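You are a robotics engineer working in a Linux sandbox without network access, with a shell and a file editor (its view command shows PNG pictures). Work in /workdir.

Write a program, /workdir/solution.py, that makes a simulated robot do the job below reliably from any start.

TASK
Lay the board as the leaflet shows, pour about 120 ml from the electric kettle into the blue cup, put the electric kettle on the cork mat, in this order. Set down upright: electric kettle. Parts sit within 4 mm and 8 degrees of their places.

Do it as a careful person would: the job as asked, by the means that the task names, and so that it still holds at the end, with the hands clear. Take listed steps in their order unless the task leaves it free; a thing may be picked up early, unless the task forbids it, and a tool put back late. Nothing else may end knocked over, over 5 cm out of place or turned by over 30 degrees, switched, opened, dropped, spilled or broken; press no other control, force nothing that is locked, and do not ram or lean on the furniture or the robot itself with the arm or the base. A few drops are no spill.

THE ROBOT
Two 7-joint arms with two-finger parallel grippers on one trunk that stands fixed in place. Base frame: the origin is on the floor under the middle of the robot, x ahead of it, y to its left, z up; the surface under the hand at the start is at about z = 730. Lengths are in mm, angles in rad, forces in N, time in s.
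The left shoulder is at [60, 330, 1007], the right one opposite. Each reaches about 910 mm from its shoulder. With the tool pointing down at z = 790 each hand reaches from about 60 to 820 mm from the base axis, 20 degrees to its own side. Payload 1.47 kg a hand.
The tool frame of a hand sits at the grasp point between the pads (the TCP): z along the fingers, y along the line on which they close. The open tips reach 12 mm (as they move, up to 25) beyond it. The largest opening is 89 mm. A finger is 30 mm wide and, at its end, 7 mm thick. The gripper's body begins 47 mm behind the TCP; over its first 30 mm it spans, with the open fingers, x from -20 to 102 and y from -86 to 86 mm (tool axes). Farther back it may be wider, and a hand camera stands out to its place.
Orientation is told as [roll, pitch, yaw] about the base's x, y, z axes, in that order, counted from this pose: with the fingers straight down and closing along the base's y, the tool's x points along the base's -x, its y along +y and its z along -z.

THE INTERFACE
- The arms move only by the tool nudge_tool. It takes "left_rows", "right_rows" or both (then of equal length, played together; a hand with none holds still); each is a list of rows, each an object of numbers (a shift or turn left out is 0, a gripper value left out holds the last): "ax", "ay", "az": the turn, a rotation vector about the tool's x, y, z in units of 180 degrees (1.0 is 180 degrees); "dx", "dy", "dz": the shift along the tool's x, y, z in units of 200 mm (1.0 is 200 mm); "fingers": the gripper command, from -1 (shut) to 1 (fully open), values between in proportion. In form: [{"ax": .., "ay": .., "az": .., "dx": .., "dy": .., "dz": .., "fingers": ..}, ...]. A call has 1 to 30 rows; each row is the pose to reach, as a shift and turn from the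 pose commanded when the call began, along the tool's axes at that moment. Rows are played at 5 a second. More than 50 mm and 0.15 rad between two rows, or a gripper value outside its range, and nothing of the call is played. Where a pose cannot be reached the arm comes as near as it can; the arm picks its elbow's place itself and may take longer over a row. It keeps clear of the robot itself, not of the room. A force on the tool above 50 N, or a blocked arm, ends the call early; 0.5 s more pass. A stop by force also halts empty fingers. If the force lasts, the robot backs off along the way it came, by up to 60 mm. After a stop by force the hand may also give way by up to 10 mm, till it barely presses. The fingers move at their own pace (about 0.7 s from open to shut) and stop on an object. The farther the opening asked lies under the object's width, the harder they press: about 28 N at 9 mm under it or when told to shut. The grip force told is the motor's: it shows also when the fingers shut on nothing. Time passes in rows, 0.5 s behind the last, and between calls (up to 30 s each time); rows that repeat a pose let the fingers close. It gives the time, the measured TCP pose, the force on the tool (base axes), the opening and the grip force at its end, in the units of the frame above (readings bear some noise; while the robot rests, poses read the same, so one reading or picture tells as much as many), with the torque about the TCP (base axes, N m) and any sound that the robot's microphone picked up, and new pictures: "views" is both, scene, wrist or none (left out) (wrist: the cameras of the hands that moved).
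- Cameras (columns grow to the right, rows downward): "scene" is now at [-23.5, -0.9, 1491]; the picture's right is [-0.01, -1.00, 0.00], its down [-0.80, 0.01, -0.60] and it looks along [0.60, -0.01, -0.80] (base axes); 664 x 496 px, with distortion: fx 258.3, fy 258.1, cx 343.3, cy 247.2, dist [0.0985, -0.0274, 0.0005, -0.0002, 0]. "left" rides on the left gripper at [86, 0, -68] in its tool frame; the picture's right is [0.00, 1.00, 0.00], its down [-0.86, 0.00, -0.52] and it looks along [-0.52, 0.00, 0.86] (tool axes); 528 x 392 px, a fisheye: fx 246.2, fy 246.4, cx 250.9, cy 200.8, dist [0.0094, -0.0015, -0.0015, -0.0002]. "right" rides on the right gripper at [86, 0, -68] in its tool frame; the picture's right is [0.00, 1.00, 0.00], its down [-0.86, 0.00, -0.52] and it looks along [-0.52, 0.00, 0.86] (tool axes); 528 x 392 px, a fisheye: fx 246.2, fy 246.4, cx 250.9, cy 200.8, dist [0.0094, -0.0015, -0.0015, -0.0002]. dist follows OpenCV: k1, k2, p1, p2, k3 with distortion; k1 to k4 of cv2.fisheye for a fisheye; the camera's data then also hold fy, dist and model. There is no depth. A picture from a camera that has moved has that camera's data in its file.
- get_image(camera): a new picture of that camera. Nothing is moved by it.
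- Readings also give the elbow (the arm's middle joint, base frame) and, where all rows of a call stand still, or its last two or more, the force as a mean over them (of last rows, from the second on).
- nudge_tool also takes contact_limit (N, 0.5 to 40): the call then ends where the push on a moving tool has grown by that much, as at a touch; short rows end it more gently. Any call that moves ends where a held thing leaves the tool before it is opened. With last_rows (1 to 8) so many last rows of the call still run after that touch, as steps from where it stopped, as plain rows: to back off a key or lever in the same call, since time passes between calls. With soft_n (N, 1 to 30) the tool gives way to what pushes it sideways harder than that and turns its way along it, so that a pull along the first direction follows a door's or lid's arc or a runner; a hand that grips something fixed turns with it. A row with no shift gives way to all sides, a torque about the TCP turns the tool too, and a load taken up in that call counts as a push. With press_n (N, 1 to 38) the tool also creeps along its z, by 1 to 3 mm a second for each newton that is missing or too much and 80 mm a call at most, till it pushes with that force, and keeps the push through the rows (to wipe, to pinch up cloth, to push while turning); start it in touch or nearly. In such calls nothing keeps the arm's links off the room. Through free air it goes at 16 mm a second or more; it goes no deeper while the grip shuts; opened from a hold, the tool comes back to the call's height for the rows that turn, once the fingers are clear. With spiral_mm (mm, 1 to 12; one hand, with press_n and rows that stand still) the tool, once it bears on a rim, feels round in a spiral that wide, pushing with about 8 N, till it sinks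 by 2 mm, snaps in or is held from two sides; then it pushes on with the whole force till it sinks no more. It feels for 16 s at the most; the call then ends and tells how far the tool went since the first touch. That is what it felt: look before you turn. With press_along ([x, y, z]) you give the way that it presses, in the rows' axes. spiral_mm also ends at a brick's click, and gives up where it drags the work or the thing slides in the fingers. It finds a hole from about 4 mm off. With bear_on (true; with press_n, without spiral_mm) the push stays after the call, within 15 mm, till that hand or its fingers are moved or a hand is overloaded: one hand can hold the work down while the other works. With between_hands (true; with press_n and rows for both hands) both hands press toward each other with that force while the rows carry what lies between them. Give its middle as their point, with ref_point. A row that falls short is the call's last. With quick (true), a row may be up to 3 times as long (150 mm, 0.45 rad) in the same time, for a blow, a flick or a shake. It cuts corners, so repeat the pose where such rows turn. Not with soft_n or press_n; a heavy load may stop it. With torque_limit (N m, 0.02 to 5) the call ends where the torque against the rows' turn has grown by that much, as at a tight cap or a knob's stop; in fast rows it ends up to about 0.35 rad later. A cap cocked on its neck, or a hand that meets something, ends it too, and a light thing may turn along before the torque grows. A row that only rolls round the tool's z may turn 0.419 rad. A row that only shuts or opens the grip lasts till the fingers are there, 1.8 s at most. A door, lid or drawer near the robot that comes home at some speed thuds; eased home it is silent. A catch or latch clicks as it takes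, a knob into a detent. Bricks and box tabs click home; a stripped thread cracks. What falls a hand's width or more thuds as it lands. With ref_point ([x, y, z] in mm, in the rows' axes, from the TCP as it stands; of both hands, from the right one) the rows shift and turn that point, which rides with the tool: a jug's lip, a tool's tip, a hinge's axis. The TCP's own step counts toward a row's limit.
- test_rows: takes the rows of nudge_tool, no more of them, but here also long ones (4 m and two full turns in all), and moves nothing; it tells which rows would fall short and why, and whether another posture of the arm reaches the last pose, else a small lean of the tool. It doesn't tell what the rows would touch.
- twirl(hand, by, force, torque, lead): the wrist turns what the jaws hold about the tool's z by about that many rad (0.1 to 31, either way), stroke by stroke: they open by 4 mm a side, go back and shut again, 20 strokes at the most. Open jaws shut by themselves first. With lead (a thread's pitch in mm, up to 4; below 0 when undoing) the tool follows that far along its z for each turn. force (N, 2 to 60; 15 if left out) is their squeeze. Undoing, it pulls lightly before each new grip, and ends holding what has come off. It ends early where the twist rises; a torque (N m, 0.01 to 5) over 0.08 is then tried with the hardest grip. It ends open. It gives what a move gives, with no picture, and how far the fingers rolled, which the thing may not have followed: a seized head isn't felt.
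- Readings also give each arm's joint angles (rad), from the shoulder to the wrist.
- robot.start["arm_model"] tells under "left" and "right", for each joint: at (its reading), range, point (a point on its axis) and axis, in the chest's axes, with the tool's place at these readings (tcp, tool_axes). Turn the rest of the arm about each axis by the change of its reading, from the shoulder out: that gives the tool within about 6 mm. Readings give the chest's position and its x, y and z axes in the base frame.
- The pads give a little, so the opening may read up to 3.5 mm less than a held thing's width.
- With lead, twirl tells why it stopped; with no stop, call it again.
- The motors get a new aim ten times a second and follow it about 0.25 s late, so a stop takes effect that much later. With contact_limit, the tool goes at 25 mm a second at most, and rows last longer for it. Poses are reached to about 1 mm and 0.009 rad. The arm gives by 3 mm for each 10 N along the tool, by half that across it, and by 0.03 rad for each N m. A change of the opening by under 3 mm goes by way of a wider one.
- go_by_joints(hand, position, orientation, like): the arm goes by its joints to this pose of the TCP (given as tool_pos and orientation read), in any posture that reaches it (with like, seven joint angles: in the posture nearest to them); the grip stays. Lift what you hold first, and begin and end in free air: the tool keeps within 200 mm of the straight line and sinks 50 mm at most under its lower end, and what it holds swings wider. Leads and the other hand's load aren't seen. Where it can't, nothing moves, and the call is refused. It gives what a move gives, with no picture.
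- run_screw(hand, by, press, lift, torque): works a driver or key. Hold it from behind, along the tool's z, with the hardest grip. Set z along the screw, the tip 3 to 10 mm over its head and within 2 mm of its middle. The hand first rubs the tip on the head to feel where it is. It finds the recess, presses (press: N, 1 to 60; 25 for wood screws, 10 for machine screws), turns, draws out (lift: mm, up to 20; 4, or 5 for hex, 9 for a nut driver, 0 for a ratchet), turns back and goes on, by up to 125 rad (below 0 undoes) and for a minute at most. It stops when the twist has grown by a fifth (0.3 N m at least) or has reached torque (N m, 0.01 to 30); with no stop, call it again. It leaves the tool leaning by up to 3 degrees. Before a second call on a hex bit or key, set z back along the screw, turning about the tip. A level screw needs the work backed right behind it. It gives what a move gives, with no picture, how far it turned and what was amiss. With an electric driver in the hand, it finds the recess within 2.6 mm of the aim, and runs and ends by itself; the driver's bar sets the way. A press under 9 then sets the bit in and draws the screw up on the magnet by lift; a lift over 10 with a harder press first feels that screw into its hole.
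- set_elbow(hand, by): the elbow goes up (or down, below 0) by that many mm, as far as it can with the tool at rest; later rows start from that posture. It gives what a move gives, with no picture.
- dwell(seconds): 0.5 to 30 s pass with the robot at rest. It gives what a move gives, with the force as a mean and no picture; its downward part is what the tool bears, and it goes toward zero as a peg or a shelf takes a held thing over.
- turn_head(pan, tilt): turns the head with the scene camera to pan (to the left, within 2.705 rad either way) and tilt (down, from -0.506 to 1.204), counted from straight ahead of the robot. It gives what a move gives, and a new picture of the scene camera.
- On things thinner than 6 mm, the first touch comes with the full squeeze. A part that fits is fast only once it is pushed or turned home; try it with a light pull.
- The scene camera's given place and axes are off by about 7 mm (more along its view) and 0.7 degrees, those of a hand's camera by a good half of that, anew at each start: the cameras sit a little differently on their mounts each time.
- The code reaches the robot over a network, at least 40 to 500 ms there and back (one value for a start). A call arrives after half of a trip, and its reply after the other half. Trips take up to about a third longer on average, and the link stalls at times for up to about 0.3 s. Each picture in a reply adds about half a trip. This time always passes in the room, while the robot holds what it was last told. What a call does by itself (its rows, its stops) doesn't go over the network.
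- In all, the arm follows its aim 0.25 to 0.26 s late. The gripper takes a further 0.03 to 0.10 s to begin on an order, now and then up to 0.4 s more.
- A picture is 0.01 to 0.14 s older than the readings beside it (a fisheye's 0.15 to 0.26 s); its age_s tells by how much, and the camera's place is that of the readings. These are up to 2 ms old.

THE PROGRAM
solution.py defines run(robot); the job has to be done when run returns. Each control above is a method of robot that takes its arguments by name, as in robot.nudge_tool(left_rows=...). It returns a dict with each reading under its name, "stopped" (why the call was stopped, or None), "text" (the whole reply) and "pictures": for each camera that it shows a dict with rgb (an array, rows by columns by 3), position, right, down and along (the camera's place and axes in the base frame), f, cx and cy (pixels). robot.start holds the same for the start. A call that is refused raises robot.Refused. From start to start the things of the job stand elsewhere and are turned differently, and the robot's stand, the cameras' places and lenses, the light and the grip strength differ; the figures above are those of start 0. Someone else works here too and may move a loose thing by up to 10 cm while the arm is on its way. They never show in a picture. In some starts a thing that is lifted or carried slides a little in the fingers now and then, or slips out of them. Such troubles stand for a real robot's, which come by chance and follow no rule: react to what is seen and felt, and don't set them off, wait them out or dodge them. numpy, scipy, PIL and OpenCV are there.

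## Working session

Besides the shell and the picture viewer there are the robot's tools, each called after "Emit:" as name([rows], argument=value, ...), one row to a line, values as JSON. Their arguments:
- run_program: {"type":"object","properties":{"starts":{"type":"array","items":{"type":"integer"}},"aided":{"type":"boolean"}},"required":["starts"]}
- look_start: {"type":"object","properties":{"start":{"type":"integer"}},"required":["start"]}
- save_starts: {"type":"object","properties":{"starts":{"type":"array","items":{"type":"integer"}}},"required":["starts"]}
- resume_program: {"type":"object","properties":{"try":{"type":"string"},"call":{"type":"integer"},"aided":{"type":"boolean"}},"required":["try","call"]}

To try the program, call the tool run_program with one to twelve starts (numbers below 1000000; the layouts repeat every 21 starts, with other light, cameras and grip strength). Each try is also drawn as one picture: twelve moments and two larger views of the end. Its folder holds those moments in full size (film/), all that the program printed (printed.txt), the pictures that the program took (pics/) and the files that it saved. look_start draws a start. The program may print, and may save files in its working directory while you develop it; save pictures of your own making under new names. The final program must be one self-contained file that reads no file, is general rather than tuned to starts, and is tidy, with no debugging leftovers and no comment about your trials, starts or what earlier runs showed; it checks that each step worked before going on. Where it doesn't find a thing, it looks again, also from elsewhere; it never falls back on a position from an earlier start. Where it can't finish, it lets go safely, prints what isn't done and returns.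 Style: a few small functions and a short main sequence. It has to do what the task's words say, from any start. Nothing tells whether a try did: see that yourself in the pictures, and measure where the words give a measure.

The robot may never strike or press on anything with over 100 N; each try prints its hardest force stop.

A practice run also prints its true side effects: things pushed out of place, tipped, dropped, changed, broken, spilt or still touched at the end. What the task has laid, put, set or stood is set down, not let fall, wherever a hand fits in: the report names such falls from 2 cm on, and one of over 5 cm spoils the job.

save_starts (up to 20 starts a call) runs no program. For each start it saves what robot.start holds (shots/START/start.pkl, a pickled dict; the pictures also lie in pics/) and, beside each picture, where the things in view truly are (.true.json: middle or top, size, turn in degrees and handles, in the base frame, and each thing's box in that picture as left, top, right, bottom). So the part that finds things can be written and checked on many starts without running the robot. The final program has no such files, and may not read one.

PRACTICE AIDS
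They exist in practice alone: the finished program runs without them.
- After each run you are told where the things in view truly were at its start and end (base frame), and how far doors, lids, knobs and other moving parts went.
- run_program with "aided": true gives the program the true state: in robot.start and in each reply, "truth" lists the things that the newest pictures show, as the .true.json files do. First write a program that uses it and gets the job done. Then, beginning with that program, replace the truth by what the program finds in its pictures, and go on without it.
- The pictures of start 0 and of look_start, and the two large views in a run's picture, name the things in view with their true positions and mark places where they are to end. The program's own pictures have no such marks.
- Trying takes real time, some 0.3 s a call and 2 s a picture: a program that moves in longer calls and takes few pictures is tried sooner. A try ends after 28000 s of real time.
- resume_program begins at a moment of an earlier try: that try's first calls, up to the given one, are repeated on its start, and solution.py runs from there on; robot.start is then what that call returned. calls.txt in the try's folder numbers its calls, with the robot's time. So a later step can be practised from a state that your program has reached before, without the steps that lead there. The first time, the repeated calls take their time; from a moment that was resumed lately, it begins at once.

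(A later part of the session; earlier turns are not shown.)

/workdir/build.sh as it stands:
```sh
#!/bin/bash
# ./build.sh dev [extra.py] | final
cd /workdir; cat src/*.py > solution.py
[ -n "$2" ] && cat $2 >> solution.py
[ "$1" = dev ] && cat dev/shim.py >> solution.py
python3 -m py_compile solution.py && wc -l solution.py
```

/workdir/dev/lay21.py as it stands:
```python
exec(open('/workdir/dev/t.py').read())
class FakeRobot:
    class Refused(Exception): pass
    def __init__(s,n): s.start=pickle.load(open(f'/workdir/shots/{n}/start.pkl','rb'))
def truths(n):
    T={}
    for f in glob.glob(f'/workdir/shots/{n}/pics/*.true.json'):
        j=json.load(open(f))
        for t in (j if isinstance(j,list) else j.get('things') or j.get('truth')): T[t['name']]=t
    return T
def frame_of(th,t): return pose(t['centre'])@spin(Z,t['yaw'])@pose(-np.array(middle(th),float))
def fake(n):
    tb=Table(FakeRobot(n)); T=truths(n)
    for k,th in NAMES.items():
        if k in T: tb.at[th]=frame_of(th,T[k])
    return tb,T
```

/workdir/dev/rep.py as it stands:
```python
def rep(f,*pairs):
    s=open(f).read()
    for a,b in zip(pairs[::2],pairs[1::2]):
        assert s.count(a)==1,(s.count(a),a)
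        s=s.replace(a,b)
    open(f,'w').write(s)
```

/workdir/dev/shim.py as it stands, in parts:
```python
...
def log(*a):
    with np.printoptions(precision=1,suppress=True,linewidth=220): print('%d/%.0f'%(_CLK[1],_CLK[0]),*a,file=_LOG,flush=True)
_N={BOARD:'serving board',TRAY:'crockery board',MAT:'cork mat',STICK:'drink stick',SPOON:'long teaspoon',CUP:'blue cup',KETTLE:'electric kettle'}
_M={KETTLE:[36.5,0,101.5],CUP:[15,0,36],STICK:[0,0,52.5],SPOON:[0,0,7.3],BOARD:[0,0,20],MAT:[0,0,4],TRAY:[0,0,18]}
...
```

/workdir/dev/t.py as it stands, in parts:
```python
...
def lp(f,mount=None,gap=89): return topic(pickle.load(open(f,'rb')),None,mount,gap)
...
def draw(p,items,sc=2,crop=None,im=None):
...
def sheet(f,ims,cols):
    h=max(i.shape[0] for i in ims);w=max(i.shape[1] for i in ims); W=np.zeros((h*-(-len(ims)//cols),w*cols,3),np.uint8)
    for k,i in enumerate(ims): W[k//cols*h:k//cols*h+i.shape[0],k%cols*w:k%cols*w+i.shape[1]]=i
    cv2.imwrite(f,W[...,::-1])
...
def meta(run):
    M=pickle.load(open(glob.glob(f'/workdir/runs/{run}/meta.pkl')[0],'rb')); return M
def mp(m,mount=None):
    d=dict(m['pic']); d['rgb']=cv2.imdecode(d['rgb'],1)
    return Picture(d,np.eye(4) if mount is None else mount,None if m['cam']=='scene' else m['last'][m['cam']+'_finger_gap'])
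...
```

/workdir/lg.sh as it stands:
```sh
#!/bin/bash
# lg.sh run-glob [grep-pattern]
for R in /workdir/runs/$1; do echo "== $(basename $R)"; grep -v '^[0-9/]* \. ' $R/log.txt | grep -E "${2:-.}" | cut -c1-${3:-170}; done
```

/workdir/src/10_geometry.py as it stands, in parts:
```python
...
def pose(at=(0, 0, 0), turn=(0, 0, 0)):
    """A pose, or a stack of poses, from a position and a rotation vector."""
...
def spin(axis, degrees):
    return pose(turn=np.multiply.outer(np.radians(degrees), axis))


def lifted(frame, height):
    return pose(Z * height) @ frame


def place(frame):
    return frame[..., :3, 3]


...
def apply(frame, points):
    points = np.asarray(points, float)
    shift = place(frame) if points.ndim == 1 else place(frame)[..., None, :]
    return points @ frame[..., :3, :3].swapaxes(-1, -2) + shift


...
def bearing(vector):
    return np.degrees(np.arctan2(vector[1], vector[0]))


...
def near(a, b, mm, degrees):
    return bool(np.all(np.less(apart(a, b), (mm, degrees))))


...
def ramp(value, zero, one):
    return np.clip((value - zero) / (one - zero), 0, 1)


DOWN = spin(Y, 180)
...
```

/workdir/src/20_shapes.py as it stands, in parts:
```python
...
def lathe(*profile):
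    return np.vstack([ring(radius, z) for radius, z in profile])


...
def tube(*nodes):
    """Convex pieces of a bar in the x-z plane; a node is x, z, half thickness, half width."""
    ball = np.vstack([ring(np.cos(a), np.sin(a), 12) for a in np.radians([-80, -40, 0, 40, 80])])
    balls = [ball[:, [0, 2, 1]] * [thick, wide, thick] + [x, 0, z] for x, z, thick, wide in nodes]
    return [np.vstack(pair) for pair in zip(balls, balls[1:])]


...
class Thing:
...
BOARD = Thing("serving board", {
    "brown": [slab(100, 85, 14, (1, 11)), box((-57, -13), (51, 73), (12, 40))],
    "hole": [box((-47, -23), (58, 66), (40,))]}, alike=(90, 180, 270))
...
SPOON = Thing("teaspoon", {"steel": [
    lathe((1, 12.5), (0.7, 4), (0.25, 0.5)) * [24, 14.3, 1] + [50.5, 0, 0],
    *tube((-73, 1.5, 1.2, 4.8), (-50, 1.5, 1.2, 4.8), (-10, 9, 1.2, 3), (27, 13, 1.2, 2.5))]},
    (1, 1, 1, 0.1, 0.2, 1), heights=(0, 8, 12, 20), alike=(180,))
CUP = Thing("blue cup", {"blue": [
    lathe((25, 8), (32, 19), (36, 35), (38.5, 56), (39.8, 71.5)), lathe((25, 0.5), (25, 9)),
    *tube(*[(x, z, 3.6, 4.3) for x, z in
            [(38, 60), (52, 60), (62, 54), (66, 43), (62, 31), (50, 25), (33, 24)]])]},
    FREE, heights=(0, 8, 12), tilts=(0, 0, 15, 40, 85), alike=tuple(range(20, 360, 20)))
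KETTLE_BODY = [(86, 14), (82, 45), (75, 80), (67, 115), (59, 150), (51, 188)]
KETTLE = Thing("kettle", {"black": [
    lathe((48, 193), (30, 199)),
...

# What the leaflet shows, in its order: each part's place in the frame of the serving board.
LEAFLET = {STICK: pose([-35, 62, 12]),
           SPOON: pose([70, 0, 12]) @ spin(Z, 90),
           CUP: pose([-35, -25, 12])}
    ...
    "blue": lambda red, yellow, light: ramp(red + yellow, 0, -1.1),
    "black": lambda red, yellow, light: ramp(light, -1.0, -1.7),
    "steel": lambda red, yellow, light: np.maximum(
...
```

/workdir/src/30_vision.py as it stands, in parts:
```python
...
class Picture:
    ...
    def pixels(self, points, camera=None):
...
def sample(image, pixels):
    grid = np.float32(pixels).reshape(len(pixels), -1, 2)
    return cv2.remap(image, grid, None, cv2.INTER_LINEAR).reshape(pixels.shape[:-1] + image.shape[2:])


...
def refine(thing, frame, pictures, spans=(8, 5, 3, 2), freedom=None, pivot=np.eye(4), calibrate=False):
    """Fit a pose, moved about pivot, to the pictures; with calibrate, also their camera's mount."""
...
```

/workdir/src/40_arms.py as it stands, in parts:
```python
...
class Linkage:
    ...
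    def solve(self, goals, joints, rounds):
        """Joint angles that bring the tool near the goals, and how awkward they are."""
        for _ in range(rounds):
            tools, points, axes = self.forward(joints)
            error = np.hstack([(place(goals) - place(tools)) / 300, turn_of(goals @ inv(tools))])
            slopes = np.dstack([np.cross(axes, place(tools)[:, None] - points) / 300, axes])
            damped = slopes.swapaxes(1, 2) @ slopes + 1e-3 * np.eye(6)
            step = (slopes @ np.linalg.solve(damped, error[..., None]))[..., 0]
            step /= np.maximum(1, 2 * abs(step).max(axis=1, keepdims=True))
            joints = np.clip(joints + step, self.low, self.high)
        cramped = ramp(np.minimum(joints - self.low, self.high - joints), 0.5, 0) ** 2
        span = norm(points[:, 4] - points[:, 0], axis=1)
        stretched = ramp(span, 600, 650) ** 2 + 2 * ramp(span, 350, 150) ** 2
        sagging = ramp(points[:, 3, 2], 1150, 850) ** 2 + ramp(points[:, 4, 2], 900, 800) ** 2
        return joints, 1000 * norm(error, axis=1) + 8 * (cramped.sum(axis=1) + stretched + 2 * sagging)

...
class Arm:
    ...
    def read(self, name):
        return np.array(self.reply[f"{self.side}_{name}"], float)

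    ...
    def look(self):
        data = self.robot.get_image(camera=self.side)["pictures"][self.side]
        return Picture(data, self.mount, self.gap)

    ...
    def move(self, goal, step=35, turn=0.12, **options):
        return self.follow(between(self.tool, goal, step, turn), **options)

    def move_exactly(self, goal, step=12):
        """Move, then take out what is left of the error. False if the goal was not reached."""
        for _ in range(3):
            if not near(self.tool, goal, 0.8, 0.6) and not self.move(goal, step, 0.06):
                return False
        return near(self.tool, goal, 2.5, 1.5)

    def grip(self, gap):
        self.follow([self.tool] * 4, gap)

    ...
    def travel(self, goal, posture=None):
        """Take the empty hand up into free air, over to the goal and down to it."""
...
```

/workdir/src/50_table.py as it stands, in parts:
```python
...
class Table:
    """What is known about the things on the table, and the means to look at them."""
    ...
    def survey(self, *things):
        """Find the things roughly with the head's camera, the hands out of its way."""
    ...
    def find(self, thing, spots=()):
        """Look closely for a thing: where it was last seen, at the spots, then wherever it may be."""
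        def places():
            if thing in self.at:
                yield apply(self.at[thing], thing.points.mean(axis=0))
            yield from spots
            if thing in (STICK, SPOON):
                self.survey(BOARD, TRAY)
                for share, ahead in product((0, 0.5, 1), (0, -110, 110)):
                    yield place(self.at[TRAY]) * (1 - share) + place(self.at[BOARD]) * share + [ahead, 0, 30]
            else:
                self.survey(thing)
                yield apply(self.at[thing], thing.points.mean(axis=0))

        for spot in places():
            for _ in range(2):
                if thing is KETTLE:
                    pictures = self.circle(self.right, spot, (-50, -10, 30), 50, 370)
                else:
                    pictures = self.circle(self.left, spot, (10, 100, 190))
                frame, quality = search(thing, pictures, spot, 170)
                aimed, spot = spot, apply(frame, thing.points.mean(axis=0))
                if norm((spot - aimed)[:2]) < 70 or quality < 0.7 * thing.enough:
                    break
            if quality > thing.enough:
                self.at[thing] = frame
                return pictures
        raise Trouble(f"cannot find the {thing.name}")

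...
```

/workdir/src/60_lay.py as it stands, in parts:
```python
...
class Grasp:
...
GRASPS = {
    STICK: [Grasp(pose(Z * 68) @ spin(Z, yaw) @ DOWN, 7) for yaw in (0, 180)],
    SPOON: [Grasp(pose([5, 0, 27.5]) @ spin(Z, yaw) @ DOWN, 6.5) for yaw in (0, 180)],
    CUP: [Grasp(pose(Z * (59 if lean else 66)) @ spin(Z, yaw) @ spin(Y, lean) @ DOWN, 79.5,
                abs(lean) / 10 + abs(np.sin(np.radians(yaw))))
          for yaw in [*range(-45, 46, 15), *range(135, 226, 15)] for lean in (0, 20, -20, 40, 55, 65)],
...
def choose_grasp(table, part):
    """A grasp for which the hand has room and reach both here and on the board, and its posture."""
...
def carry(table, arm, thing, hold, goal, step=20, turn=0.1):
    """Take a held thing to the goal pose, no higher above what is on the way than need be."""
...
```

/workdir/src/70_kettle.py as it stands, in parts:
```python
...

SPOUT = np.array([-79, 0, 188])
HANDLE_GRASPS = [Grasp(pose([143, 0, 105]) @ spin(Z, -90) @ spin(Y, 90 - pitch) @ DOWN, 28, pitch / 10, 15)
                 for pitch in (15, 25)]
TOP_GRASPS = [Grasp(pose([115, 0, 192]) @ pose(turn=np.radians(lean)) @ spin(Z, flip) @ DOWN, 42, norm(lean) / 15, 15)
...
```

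View /tmp/a.png

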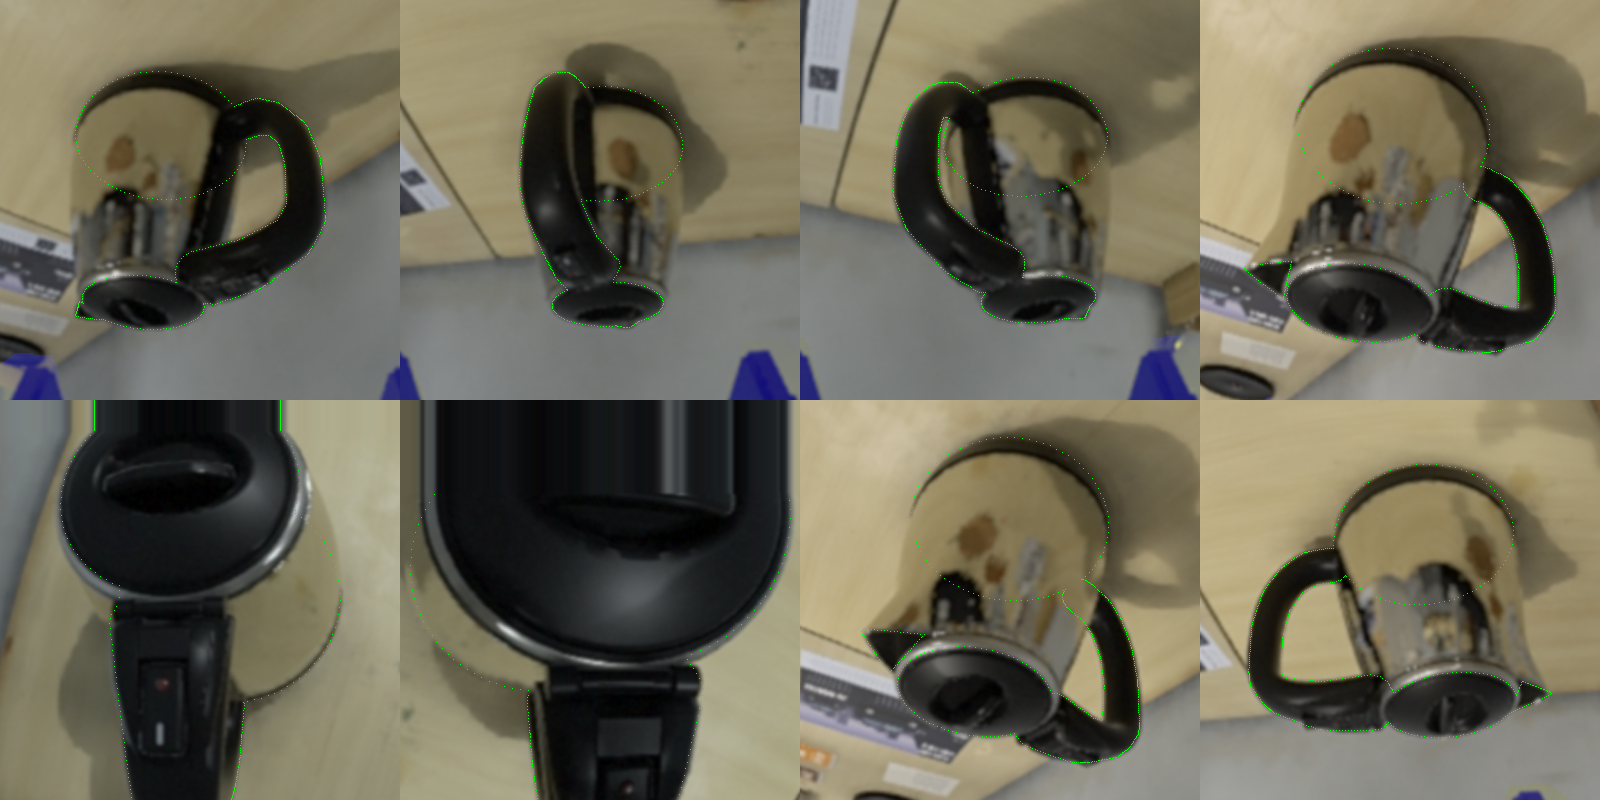

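```bash
cd /workdir && python3 - <<'E'
exec(open('/workdir/dev/rep.py').read())
s=open('src/20_shapes.py').read()
a=s.index('KETTLE = Thing'); b=s.index('# What the leaflet')
s=s[:a]+'''SPOUT = np.array([-80, 0, 187])
KETTLE = Thing("kettle", {"black": [
    lathe((49, 195), (31, 201)),
    *tube((58, 187, 18, 26), (96, 187, 17.5, 20), (131, 175.5, 12.5, 19.5), (143, 158.5, 13, 18.5),
          (146, 111, 13.5, 17.5), (140.5, 74, 14, 17), (127.5, 49, 14, 17), (111, 36, 16.5, 17),
          (91, 34, 16, 17)),
    lathe((84, 0), (87, 5), (87.5, 14)),
    np.array([SPOUT + 2 * Y, SPOUT - 2 * Y, (-51, 24, 189), (-51, -24, 189)])]},
    alike=(-30, -15, 15, 30), unseen=(lathe(*KETTLE_BODY), np.linspace(SPOUT, (-67, 0, 115), 8)))

'''+s[b:]
open('src/20_shapes.py','w').write(s)
rep('src/20_shapes.py',"ramp(light, -1.0, -1.7)","ramp(light, -0.45, -1.7)")
rep('src/70_kettle.py',"SPOUT = np.array([-79, 0, 188])\n","","pose([143, 0, 105])","pose([146, 0, 108])","for pitch in (15, 25)","for pitch in (10, 17)")
rep('src/50_table.py',"(-50, -10, 30), 50, 370","(-65, -30, 5), 50, 370")
rep('src/40_arms.py',"8 * (cramped.sum(axis=1) + stretched + 2 * sagging)","8 * (2 * cramped.sum(axis=1) + stretched + 2 * sagging)")
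E
cat > /tmp/a.py <<'E'
exec(open('/workdir/dev/lay21.py').read())
M=meta('010_start1'); mt=np.eye(4)
P=[mp(M[i],mt) for i in range(1,5)]
refine(BOARD,frame_of(BOARD,M[1]['truth']['serving board']),P,(12,8,5,3,2,2),calibrate=True)
ims=[]
for i in (17,18,21,22,23,24,27,29):
    p=mp(M[i],mt); t=M[i]['truth']['long teaspoon']; print(i,t)
    ims.append(draw(p,[(SPOON,frame_of(SPOON,t))],2.6 if 'circle' in M[i]['where'] else 1.5,480))
sheet('/tmp/a.png',ims,4)
E
python3 /tmp/a.py
```

```text
17 {'name': 'long teaspoon', 'centre': [394.0, 231.0, 757.0], 'size': [149.0, 29.0, 15.0], 'yaw': 0.0, 'tilt': 0, 'foot_top_z': [750.0, 765.0], 'handles': [[373.0, 231.0, 757.0]]}
18 {'name': 'long teaspoon', 'centre': [394.0, 231.0, 757.0], 'size': [149.0, 29.0, 15.0], 'yaw': 0.0, 'tilt': 0, 'foot_top_z': [750.0, 765.0], 'handles': [[373.0, 231.0, 757.0]]}
21 {'name': 'long teaspoon', 'centre': [394.0, 231.0, 757.0], 'size': [149.0, 29.0, 15.0], 'yaw': 0.0, 'tilt': 0, 'foot_top_z': [750.0, 765.0], 'handles': [[373.0, 231.0, 757.0]]}
22 {'name': 'long teaspoon', 'centre': [453.0, -22.0, 771.0], 'size': [149.0, 29.0, 15.0], 'yaw': 2.0, 'tilt': 1, 'foot_top_z': [763.0, 778.0], 'handles': [[433.0, -22.0, 771.0]]}
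23 {'name': 'long teaspoon', 'centre': [453.0, -21.0, 749.0], 'size': [149.0, 29.0, 15.0], 'yaw': 2.0, 'tilt': 13, 'foot_top_z': [738.0, 760.0], 'handles': [[432.0, -21.0, 749.0]]}
24 {'name': 'long teaspoon', 'centre': [453.0, -21.0, 749.0], 'size': [149.0, 29.0, 15.0], 'yaw': 2.0, 'tilt': 13, 'foot_top_z': [738.0, 760.0], 'handles': [[432.0, -21.0, 749.0]]}
27 {'name': 'long teaspoon', 'centre': [453.0, -21.0, 749.0], 'size': [149.0, 29.0, 15.0], 'yaw': 2.0, 'tilt': 13, 'foot_top_z': [738.0, 760.0], 'handles': [[432.0, -21.0, 749.0]]}
29 {'name': 'long teaspoon', 'centre': [453.0, -21.0, 749.0], 'size': [149.0, 29.0, 15.0], 'yaw': 2.0, 'tilt': 13, 'foot_top_z': [738.0, 760.0], 'handles': [[432.0, -21.0, 749.0]]}
```

View /tmp/a.png

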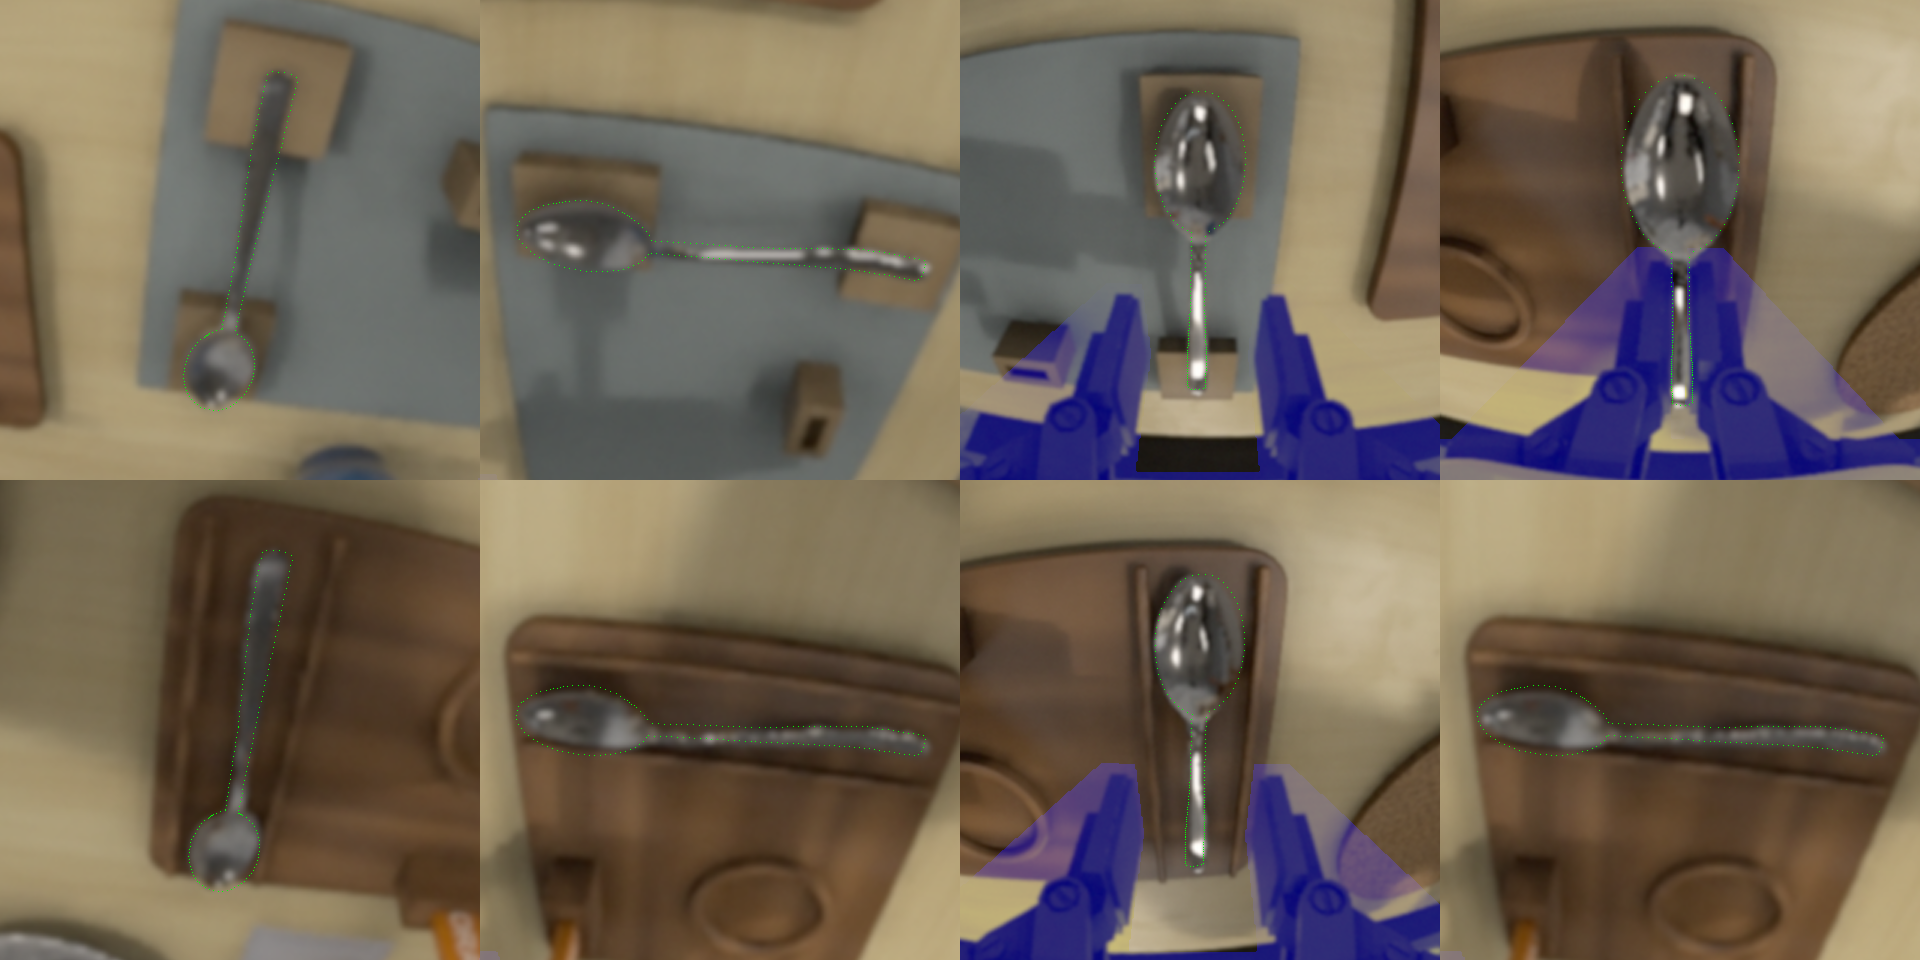

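```bash
cd /workdir && grep -h -i "TRUE long" runs/00[5-8]*/log.txt | cut -c1-120; grep -B14 "TRUE long" runs/008*/log.txt | grep -v '^  q' | cut -c1-190 | tail -24; python3 - <<'E'
exec(open('/workdir/dev/lay21.py').read())
print([truths(n).get('long teaspoon',{}).get('tilt') for n in range(40)])
E
```

```text
   TRUE long teaspoon [369.0, 205.0, 757.0] 5.0 1 
   TRUE long teaspoon [369.0, 205.0, 879.0] 4.0 1 
   TRUE long teaspoon [358.0, 70.0, 761.0] -148.0 9 
   TRUE long teaspoon [358.0, 70.0, 760.0] -148.0 10 
   TRUE long teaspoon [356.0, 75.0, 754.0] -149.0 41 
35.5 move l [360.2 -53.  847.5] err [-0.8 -1.5 29.5] 0.009 F [-0.2 -0.2  0.4] T [-0.01 -0.01 -0.01] gap 6.7 22.7 stopped in row 6 (left hand): the force on the tool changed by as much as was
35.5 down l [360.2 -53.  847.5] err [-0.8 -1.5 27.5] 0.009 F [-0.2 -0.2  0.4] T [-0.01 -0.01 -0.01] gap 6.7 22.7 stopped in row 6 (left hand): the force on the tool changed by as much as was
   TRUE drink stick [360.0, -53.0, 823.0] 122.0 0 
   TRUE drink stick [329.0, 2.0, 768.0] -58.0 108 
[[ -1.      0.      0.     62.342]
 [ -0.     -1.      0.     -1.26 ]
 [  0.      0.      1.    -26.5  ]
 [  0.      0.      0.      1.   ]]
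plan [ 1.747 -1.068 -0.981  2.377 -0.815  1.56  -1.921] 9.09906793143887e-12
43.7 jump l [373.5 205.6 976.7] err [-0.5  0.2  0.2] 0.004 F [-0.2  0.2  0. ] T [-0.02  0.   -0.01] gap 30.0 0.0  
48.6 fine l [373.6 205.8 811.7] err [-0.4  0.4  0.2] 0.003 F [ 0.1 -0.5 -0.3] T [0.04 0.01 0.  ] gap 30.0 0.1  
50.0 fine l [374.1 205.7 776.5] err [0.1 0.3 0. ] 0.006 F [-0.7 -0.5  0.2] T [0.   0.01 0.01] gap 30.0 0.0  
51.7 grip l [374.  205.8 775.8]  F [0.  0.3 0.1] T [ 0.01  0.   -0.02] gap 6.7 22.8  
   TRUE long teaspoon [369.0, 205.0, 757.0] 5.0 1 
   TRUE long teaspoon [369.0, 205.0, 879.0] 4.0 1 
67.9 fine l [353.8  67.4 778.5] err [ 0.1 -0.3 -0.5] 0.002 F [0.5 0.6 0.3] T [-0.02  0.04  0.  ] gap 6.7 22.0  
   TRUE long teaspoon [358.0, 70.0, 761.0] -148.0 9 
69.5 move l [353.8  67.5 777.3] err [ 0.1 -0.2 10.3] 0.002 F [-0.2 -0.1 -0.3] T [ 0.02 -0.03 -0.01] gap 6.7 22.2 stopped in row 3 (left hand): the force on the tool changed by as much as was
69.5 down l [353.8  67.5 777.3] err [ 0.1 -0.2  8.3] 0.002 F [-0.2 -0.1 -0.3] T [ 0.02 -0.03 -0.01] gap 6.7 22.2 stopped in row 3 (left hand): the force on the tool changed by as much as was
   TRUE long teaspoon [358.0, 70.0, 760.0] -148.0 10 
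   TRUE long teaspoon [356.0, 75.0, 754.0] -149.0 41 
[0, 0, 0, 0, 0, 0, 0, 0, 0, 0, 0, 0, 0, 0, 0, 0, 0, 0, 0, 0, 0, 0, 0, 0, 0, 0, 0, 0, 0, 0, 0, 0, 0, 0, 0, 0, 0, 0, 0, 0]
```

```bash
cd /workdir && cat >> dev/shim.py <<'E'
def _true(th): t=_TRUTH[_N[th]]; return pose(t['centre'])@spin(Z,t['yaw'])@pose(-np.array(_M[th],float))
E
cat > /tmp/x.py <<'E'

def run(robot):
    table = Table(robot); a=table.left
    table.survey(BOARD)
    def tl(w): a.look(); t=_TRUTH['long teaspoon']; log(w,t['centre'],t['yaw'],'tilt',t['tilt'],a.gap,place(a.tool))
    seat=_true(BOARD)@LEAFLET[SPOON]
    mode=int(round(robot.start['left_tool_pos'][0]*10))
    for cyc in range(6):
        x,rel=[(5,'raise'),(-20,'raise'),(5,'slow'),(-20,'slow'),(5,'plain'),(-20,'plain')][(cyc+mode)%6]
        S=_true(SPOON); GRASPS[SPOON]=[Grasp(pose([x,0,27.5])@spin(Z,y)@DOWN,-4) for y in (0,180)]
        table.at[SPOON]=S; table.at[BOARD]=_true(BOARD); g,q=choose_grasp(table,SPOON)
        if cyc==0 or not near(a.tool,S@g.hold,100,30): a.travel(lifted(S@g.hold,40),q)
        a.move(lifted(S@g.hold,25),gap=18); a.grip(18); a.move_exactly(S@g.hold,5); a.grip(0); a.move(lifted(a.tool,20),7); tl('held')
        carry(table,a,SPOON,g.hold,lifted(seat,20)); goal=seat@g.hold
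        a.move_exactly(lifted(goal,5),4); a.move(lifted(goal,-3),1,contact_limit=2.5); tl('touch')
        if rel=='raise': a.move(lifted(a.tool,1))
        if rel=='slow': a.grip(a.gap-2); a.grip(a.gap+2)
        a.grip(18); tl('open %s %s'%(x,rel)); a.move(lifted(a.tool,30),10)
E
./build.sh dev /tmp/x.py
```

```text
1061 solution.py
```

Emit:
run_program(starts=[4,7,9], aided=true)

```text
start 4: the program ran to its end; ended at 134 s after 103 calls; force stops 0; side effects: none; picture: runs/013_start4/film.png
truly, at the start (base frame, mm): serving board middle [393.0, -37.0, 750.0], turned -174.0 degrees; drink stick middle [375.0, 202.0, 790.0], turned -91.0 degrees; long teaspoon middle [424.0, 117.0, 757.0], turned -1.0 degrees; blue cup middle [504.0, 302.0, 774.0], turned 150.0 degrees; electric kettle middle [706.0, -466.0, 831.0], turned -4.0 degrees; cork mat middle [420.0, -324.0, 734.0], turned -52.0 degrees; crockery board middle [425.0, 202.0, 748.0], turned -91.0 degrees
truly, at the end (base frame, mm): serving board middle [393.0, -37.0, 750.0], turned -174.0 degrees; drink stick middle [375.0, 202.0, 790.0], turned -91.0 degrees; long teaspoon middle [323.0, -44.0, 749.0], turned -84.0 degrees; blue cup middle [504.0, 302.0, 774.0], turned 150.0 degrees; electric kettle middle [706.0, -466.0, 831.0], turned -4.0 degrees; cork mat middle [420.0, -324.0, 734.0], turned -52.0 degrees; crockery board middle [425.0, 202.0, 748.0], turned -91.0 degrees; silver sachet middle [637.0, -52.0, 733.0]; cup middle [664.0, -217.0, 767.0], turned -86.0 degrees; saucer middle [663.0, -200.0, 741.0], turned -90.0 degrees; kettle lid middle [671.0, -463.0, 924.0], turned to -0.0 degrees (shut 0.0, open 82.0)
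truly, parts that move: kettle lid turns from 0 (shut) to 82 (open) degrees: -0 at the start, -0 to -0 on the way, -0 at the end

start 7: the program ran to its end; ended at 151 s after 100 calls; force stops 0; side effects: none; picture: runs/013_start7/film.png
truly, at the start (base frame, mm): serving board middle [395.0, 11.0, 750.0], turned 122.0 degrees; drink stick middle [311.0, 285.0, 790.0], turned -85.0 degrees; long teaspoon middle [369.0, 205.0, 757.0], turned 5.0 degrees; blue cup middle [314.0, 394.0, 774.0], turned 20.0 degrees; electric kettle middle [601.0, -349.0, 831.0], turned -85.0 degrees; cork mat middle [312.0, -258.0, 734.0], turned -17.0 degrees; kettle lid middle [598.0, -314.0, 924.0], turned to -0.0 degrees (shut 0.0, open 82.0); crockery board middle [361.0, 290.0, 748.0], turned -85.0 degrees; cup middle [614.0, -117.0, 767.0], turned -86.0 degrees; kettle switch middle [606.0, -405.0, 929.0], turned to -0.0 degrees (shut 0.0, open 14.0); saucer middle [613.0, -100.0, 741.0], turned -90.0 degrees; silver sachet middle [587.0, 48.0, 733.0]
truly, at the end (base frame, mm): serving board middle [395.0, 10.0, 750.0], turned 122.0 degrees; drink stick middle [311.0, 285.0, 790.0], turned -85.0 degrees; long teaspoon middle [359.0, 68.0, 749.0], turned -148.0 degrees; blue cup middle [314.0, 394.0, 774.0], turned 20.0 degrees; electric kettle middle [601.0, -349.0, 831.0], turned -85.0 degrees; cork mat middle [312.0, -258.0, 734.0], turned -17.0 degrees; crockery board middle [361.0, 290.0, 748.0], turned -85.0 degrees; silver sachet middle [587.0, 48.0, 733.0]; cup middle [614.0, -117.0, 767.0], turned -86.0 degrees; saucer middle [613.0, -100.0, 741.0], turned -90.0 degrees; kettle switch middle [606.0, -405.0, 929.0], turned to -0.0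 degrees (shut 0.0, open 14.0); kettle lid middle [598.0, -314.0, 924.0], turned to -0.0 degrees (shut 0.0, open 82.0); serving leaflet middle [775.0, 276.0, 863.0], turned -90.0 degrees
truly, parts that move: kettle lid turns from 0 (shut) to 82 (open) degrees: -0 at the start, -0 to -0 on the way, -0 at the end; kettle switch turns from 0 (shut) to 14 (open) degrees: -0 at the start, -0 to -0 on the way, -0 at the end

start 9: the program ran to its end; ended at 151 s after 110 calls; force stops 0; side effects: none; picture: runs/013_start9/film.png
truly, at the start (base frame, mm): serving board middle [367.0, -1.0, 750.0], turned -156.0 degrees; drink stick middle [281.0, 301.0, 790.0], turned -92.0 degrees; long teaspoon middle [327.0, 214.0, 757.0], turned -2.0 degrees; blue cup middle [383.0, 408.0, 774.0], turned -157.0 degrees; electric kettle middle [658.0, -373.0, 831.0], turned 29.0 degrees; cork mat middle [370.0, -283.0, 734.0], turned -61.0 degrees; crockery board middle [331.0, 299.0, 748.0], turned -92.0 degrees; cup middle [614.0, -117.0, 767.0], turned -86.0 degrees; saucer middle [613.0, -100.0, 741.0], turned -90.0 degrees; kettle lid middle [627.0, -389.0, 924.0], turned to -0.0 degrees (shut 0.0, open 82.0); silver sachet middle [587.0, 48.0, 733.0]
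truly, at the end (base frame, mm): serving board middle [366.0, -1.0, 750.0], turned -156.0 degrees; drink stick middle [281.0, 301.0, 790.0], turned -92.0 degrees; long teaspoon middle [302.0, -29.0, 749.0], turned -66.0 degrees; blue cup middle [383.0, 408.0, 774.0], turned -157.0 degrees; electric kettle middle [658.0, -373.0, 831.0], turned 29.0 degrees; cork mat middle [370.0, -283.0, 734.0], turned -61.0 degrees; silver sachet middle [587.0, 48.0, 733.0]; cup middle [614.0, -117.0, 767.0], turned -86.0 degrees; saucer middle [613.0, -100.0, 741.0], turned -90.0 degrees; crockery board middle [331.0, 299.0, 748.0], turned -92.0 degrees; kettle lid middle [627.0, -389.0, 924.0], turned to -0.0 degrees (shut 0.0, open 82.0)
truly, parts that move: kettle lid turns from 0 (shut) to 82 (open) degrees: -0 at the start, -0 to -0 on the way, -0 at the end
```

```bash
cd /workdir && ./lg.sh '013*' 'tilt|CRASH|MOVED|Error'
```

```text
== 013_start4
11/19 held [424.0, 117.0, 777.0] -1.0 tilt 2 8.2 [403.8 117.2 796.6]
16/29 touch [323.0, -44.0, 749.0] -84.0 tilt 2 8.2 [321.1 -24.8 768.8]
20/34 open -20 slow [324.0, -44.0, 749.0] -84.0 tilt 0 18.4 [321.  -24.8 768.8]
29/44 held [323.0, -43.0, 769.0] -84.0 tilt 1 7.0 [323.8 -47.7 789.8]
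34/51 touch [323.0, -44.0, 749.0] -84.0 tilt 1 7.0 [323.8 -49.  769.7]
36/53 open 5 plain [324.0, -44.0, 749.0] -84.0 tilt 0 17.8 [323.8 -49.  769.7]
44/62 held [324.0, -44.0, 770.0] -84.0 tilt 1 8.2 [321.9 -24.3 790.8]
50/70 touch [324.0, -45.0, 749.0] -84.0 tilt 0 8.2 [321.5 -24.7 769.7]
52/72 open -20 plain [324.0, -45.0, 749.0] -84.0 tilt 0 18.7 [321.5 -24.7 769.7]
61/82 held [324.0, -46.0, 770.0] -84.0 tilt 1 6.7 [324.3 -51.3 790. ]
66/89 touch [323.0, -43.0, 749.0] -84.0 tilt 2 6.7 [323.2 -48.9 768.9]
69/92 open 5 raise [323.0, -43.0, 749.0] -84.0 tilt 0 17.9 [323.3 -48.7 769.8]
78/102 held [324.0, -42.0, 767.0] -84.0 tilt 2 8.2 [321.8 -22.1 785. ]
84/110 touch [323.0, -44.0, 749.0] -84.0 tilt 2 8.2 [320.7 -24.  766.9]
87/113 open -20 raise [323.0, -44.0, 749.0] -84.0 tilt 0 17.6 [320.8 -23.8 767.2]
94/122 held [322.0, -44.0, 770.0] -84.0 tilt 1 6.8 [322.5 -48.9 790. ]
98/128 touch [323.0, -44.0, 749.0] -84.0 tilt 2 6.8 [323.4 -49.5 769.5]
102/132 open 5 slow [323.0, -44.0, 749.0] -84.0 tilt 0 18.0 [323.4 -49.5 769.5]
== 013_start7
11/25 held [368.0, 205.0, 777.0] 5.0 tilt 1 6.8 [373.  205.5 796.6]
17/38 touch [357.0, 70.0, 749.0] -148.0 tilt 2 6.8 [353.3  67.7 768.8]
20/41 open 5 raise [358.0, 70.0, 749.0] -148.0 tilt 0 17.8 [353.5  67.7 769.5]
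27/50 held [357.0, 70.0, 769.0] -148.0 tilt 0 8.5 [374.7  81.  789.1]
33/59 touch [358.0, 70.0, 749.0] -148.0 tilt 0 8.5 [375.6  81.2 769.1]
36/62 open -20 raise [358.0, 69.0, 749.0] -148.0 tilt 0 17.4 [375.5  81.2 770.1]
46/79 held [358.0, 69.0, 769.0] -148.0 tilt 1 7.0 [353.9  66.3 789.4]
50/85 touch [359.0, 71.0, 749.0] -148.0 tilt 1 7.0 [354.8  68.7 769.6]
54/90 open 5 slow [359.0, 71.0, 749.0] -148.0 tilt 0 18.7 [354.7  68.7 769.7]
61/99 held [358.0, 71.0, 768.0] -148.0 tilt 1 8.4 [375.3  82.  788.7]
67/107 touch [358.0, 70.0, 749.0] -148.0 tilt 0 8.4 [374.4  81.3 769.4]
71/112 open -20 slow [358.0, 70.0, 749.0] -148.0 tilt 0 17.5 [375.4  81.1 769.7]
78/121 held [360.0, 69.0, 769.0] -149.0 tilt 1 6.7 [354.3  66.3 788.9]
83/128 touch [359.0, 71.0, 749.0] -148.0 tilt 1 6.7 [353.5  67.9 769.9]
85/130 open 5 plain [359.0, 71.0, 749.0] -148.0 tilt 0 18.3 [353.6  67.9 770. ]
93/140 held [360.0, 71.0, 770.0] -148.0 tilt 0 8.5 [377.4  81.8 790.1]
97/147 touch [358.0, 69.0, 749.0] -148.0 tilt 0 8.5 [375.3  79.5 769.1]
99/149 open -20 plain [359.0, 68.0, 749.0] -148.0 tilt 0 17.7 [375.4  79.5 769.1]
== 013_start9
13/18 held [326.0, 214.0, 757.0] -1.0 tilt 0 0.0 [306.4 213.9 798. ]
19/34 touch [326.0, 214.0, 757.0] -1.0 tilt 0 0.0 [295.2 -10.4 766.3]
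21/36 open -20 plain [326.0, 214.0, 757.0] -1.0 tilt 0 17.8 [295.2 -10.6 767. ]
33/52 held [326.0, 214.0, 778.0] -2.0 tilt 0 6.8 [330.6 213.8 796.9]
39/61 touch [303.0, -30.0, 749.0] -67.0 tilt 1 6.8 [304.9 -34.1 768.7]
42/64 open 5 raise [303.0, -29.0, 749.0] -67.0 tilt 0 18.0 [305.  -33.9 770.6]
53/80 held [302.0, -29.0, 770.0] -67.0 tilt 2 8.6 [294.6 -10.6 789.6]
59/88 touch [303.0, -29.0, 749.0] -66.0 tilt 3 8.6 [294.5 -11.1 768.8]
62/90 open -20 raise [302.0, -29.0, 749.0] -66.0 tilt 5 18.6 [294.6 -11.1 769.9]
70/100 held [302.0, -30.0, 770.0] -66.0 tilt 4 6.9 [303.9 -34.  789.1]
74/106 touch [303.0, -31.0, 749.0] -66.0 tilt 4 6.9 [304.8 -34.5 768.7]
78/111 open 5 slow [303.0, -31.0, 749.0] -66.0 tilt 5 17.6 [304.9 -34.5 768.8]
86/120 held [302.0, -30.0, 770.0] -66.0 tilt 5 8.4 [294.3 -12.2 789.8]
90/126 touch [303.0, -30.0, 749.0] -66.0 tilt 5 8.4 [294.8 -12.1 769.3]
94/131 open -20 slow [302.0, -30.0, 749.0] -65.0 tilt 0 18.3 [294.1 -11.9 769.3]
102/140 held [301.0, -29.0, 770.0] -65.0 tilt 1 6.7 [303.6 -33.9 789.9]
107/147 touch [302.0, -29.0, 749.0] -66.0 tilt 2 6.7 [303.8 -34.2 769.6]
109/149 open 5 plain [302.0, -29.0, 749.0] -66.0 tilt 0 17.9 [303.8 -34.2 769.6]
```

```bash
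cd /workdir; cat > /tmp/a.py <<'E'
exec(open('/workdir/dev/lay21.py').read())
C=frame_of(CUP,{'centre': [427.0, 7.0, 778.0],'yaw':122}); ims=[];pr=[]
for i in (2,11,14,15,16,17,19):
    p=lp(f'runs/009_start7/snap{i:02d}.pkl'); C2,q=refine(CUP,C,[p],freedom=(1,1,1,0,0,1))
    h=np.arange(6,72,.5); r=np.interp(h,[8,19,35,56,71.5],[25,32,36,38.5,39.8])-3.5
    pts=place(C2)+apply(spin(Z,bearing(place(C2)-place(p.camera))+np.arange(-70,71,1)),np.c_[r,0*r,h])
    u=sample(p.rgb,p.pixels(pts)).swapaxes(0,1)[::-1]
    print(i,q,place(C2)-place(C)); print(np.median(u[::-8,40:100],axis=1).T.round().astype(int))
    ims.append(draw(p,[(CUP,C2)],2.2,280,np.uint8(255*np.clip(p.rgb/130,0,1)**.7))); pr.append(cv2.resize(np.uint8(np.clip(u*3,0,255)),(280,264)))
sheet('/tmp/a.png',ims+pr,7)
E
python3 /tmp/a.py
```

```text
2 0.7319702452428087 [-0.05  2.96 -0.58]
[[19 10 11 10 10 10 10 10 12 13 13 13 13 14 15 15 13]
 [29 11  6  5  5  6  6  7  8  9 10 12 14 15 16 16 17]
 [43 15  4  4  4  6  6  7  9 11 14 18 22 23 24 25 26]]
11 0.7728300697894561 [-0.12  1.83 -1.38]
[[20  9  9  9  9  9  9 10 11 11 11 12 12 13 13 14 13]
 [28  8  5  5  5  5  6  6  7  8  9 10 12 14 14 15 15]
 [38 10  3  3  4  5  6  7  9 10 12 15 19 21 22 23 24]]
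14 0.7424782747294242 [ 0.04  1.46 -1.66]
[[19 10  8  8  8  8  8  8  9 10 10 11 11 11 11 11 11]
 [26  8  4  4  4  4  5  6  7  7  8  9 10 11 12 12 13]
 [35  8  3  3  3  4  6  6  7  9 11 13 16 18 18 20 20]]
15 0.72395176404006 [ 0.1   1.32 -1.73]
[[19 47  9 10  9  9  9  9 10 11 11 11 11 12 12 12 12]
 [27 44  5  7  5  7  5  7  8 10 12 12 13 13 14 14 14]
 [37 41  3  5  4  7  6  9 12 15 17 19 21 20 22 22 22]]
16 0.7518389833209677 [ 0.03  1.35 -1.7 ]
[[19 28 26 29 29 28 29 29 29 29 30 16 12 13 13 13 13]
 [26 26 25 26 26 25 26 27 27 28 29 16 13 14 15 16 16]
 [36 25 22 23 23 22 24 24 26 28 29 21 21 22 23 23 23]]
17 0.7581956280625506 [ 0.05  1.51 -1.63]
[[18 26 28 27 27 28 30 30 29 29 30 32 32 29 28 12 11]
 [26 26 26 25 25 26 27 28 27 27 27 30 30 29 29 13 13]
 [36 26 23 23 23 23 24 25 25 25 26 30 30 31 32 20 20]]
19 0.7164844660683248 [-0.04  0.39 -2.41]
[[24 25 27 26 26 27 27 28 28 28 28 29 29 29 23 13 12]
 [36 26 24 24 24 25 25 25 26 26 26 27 28 28 23 14 15]
 [52 27 22 22 22 23 23 23 24 25 26 27 29 30 27 23 26]]
```

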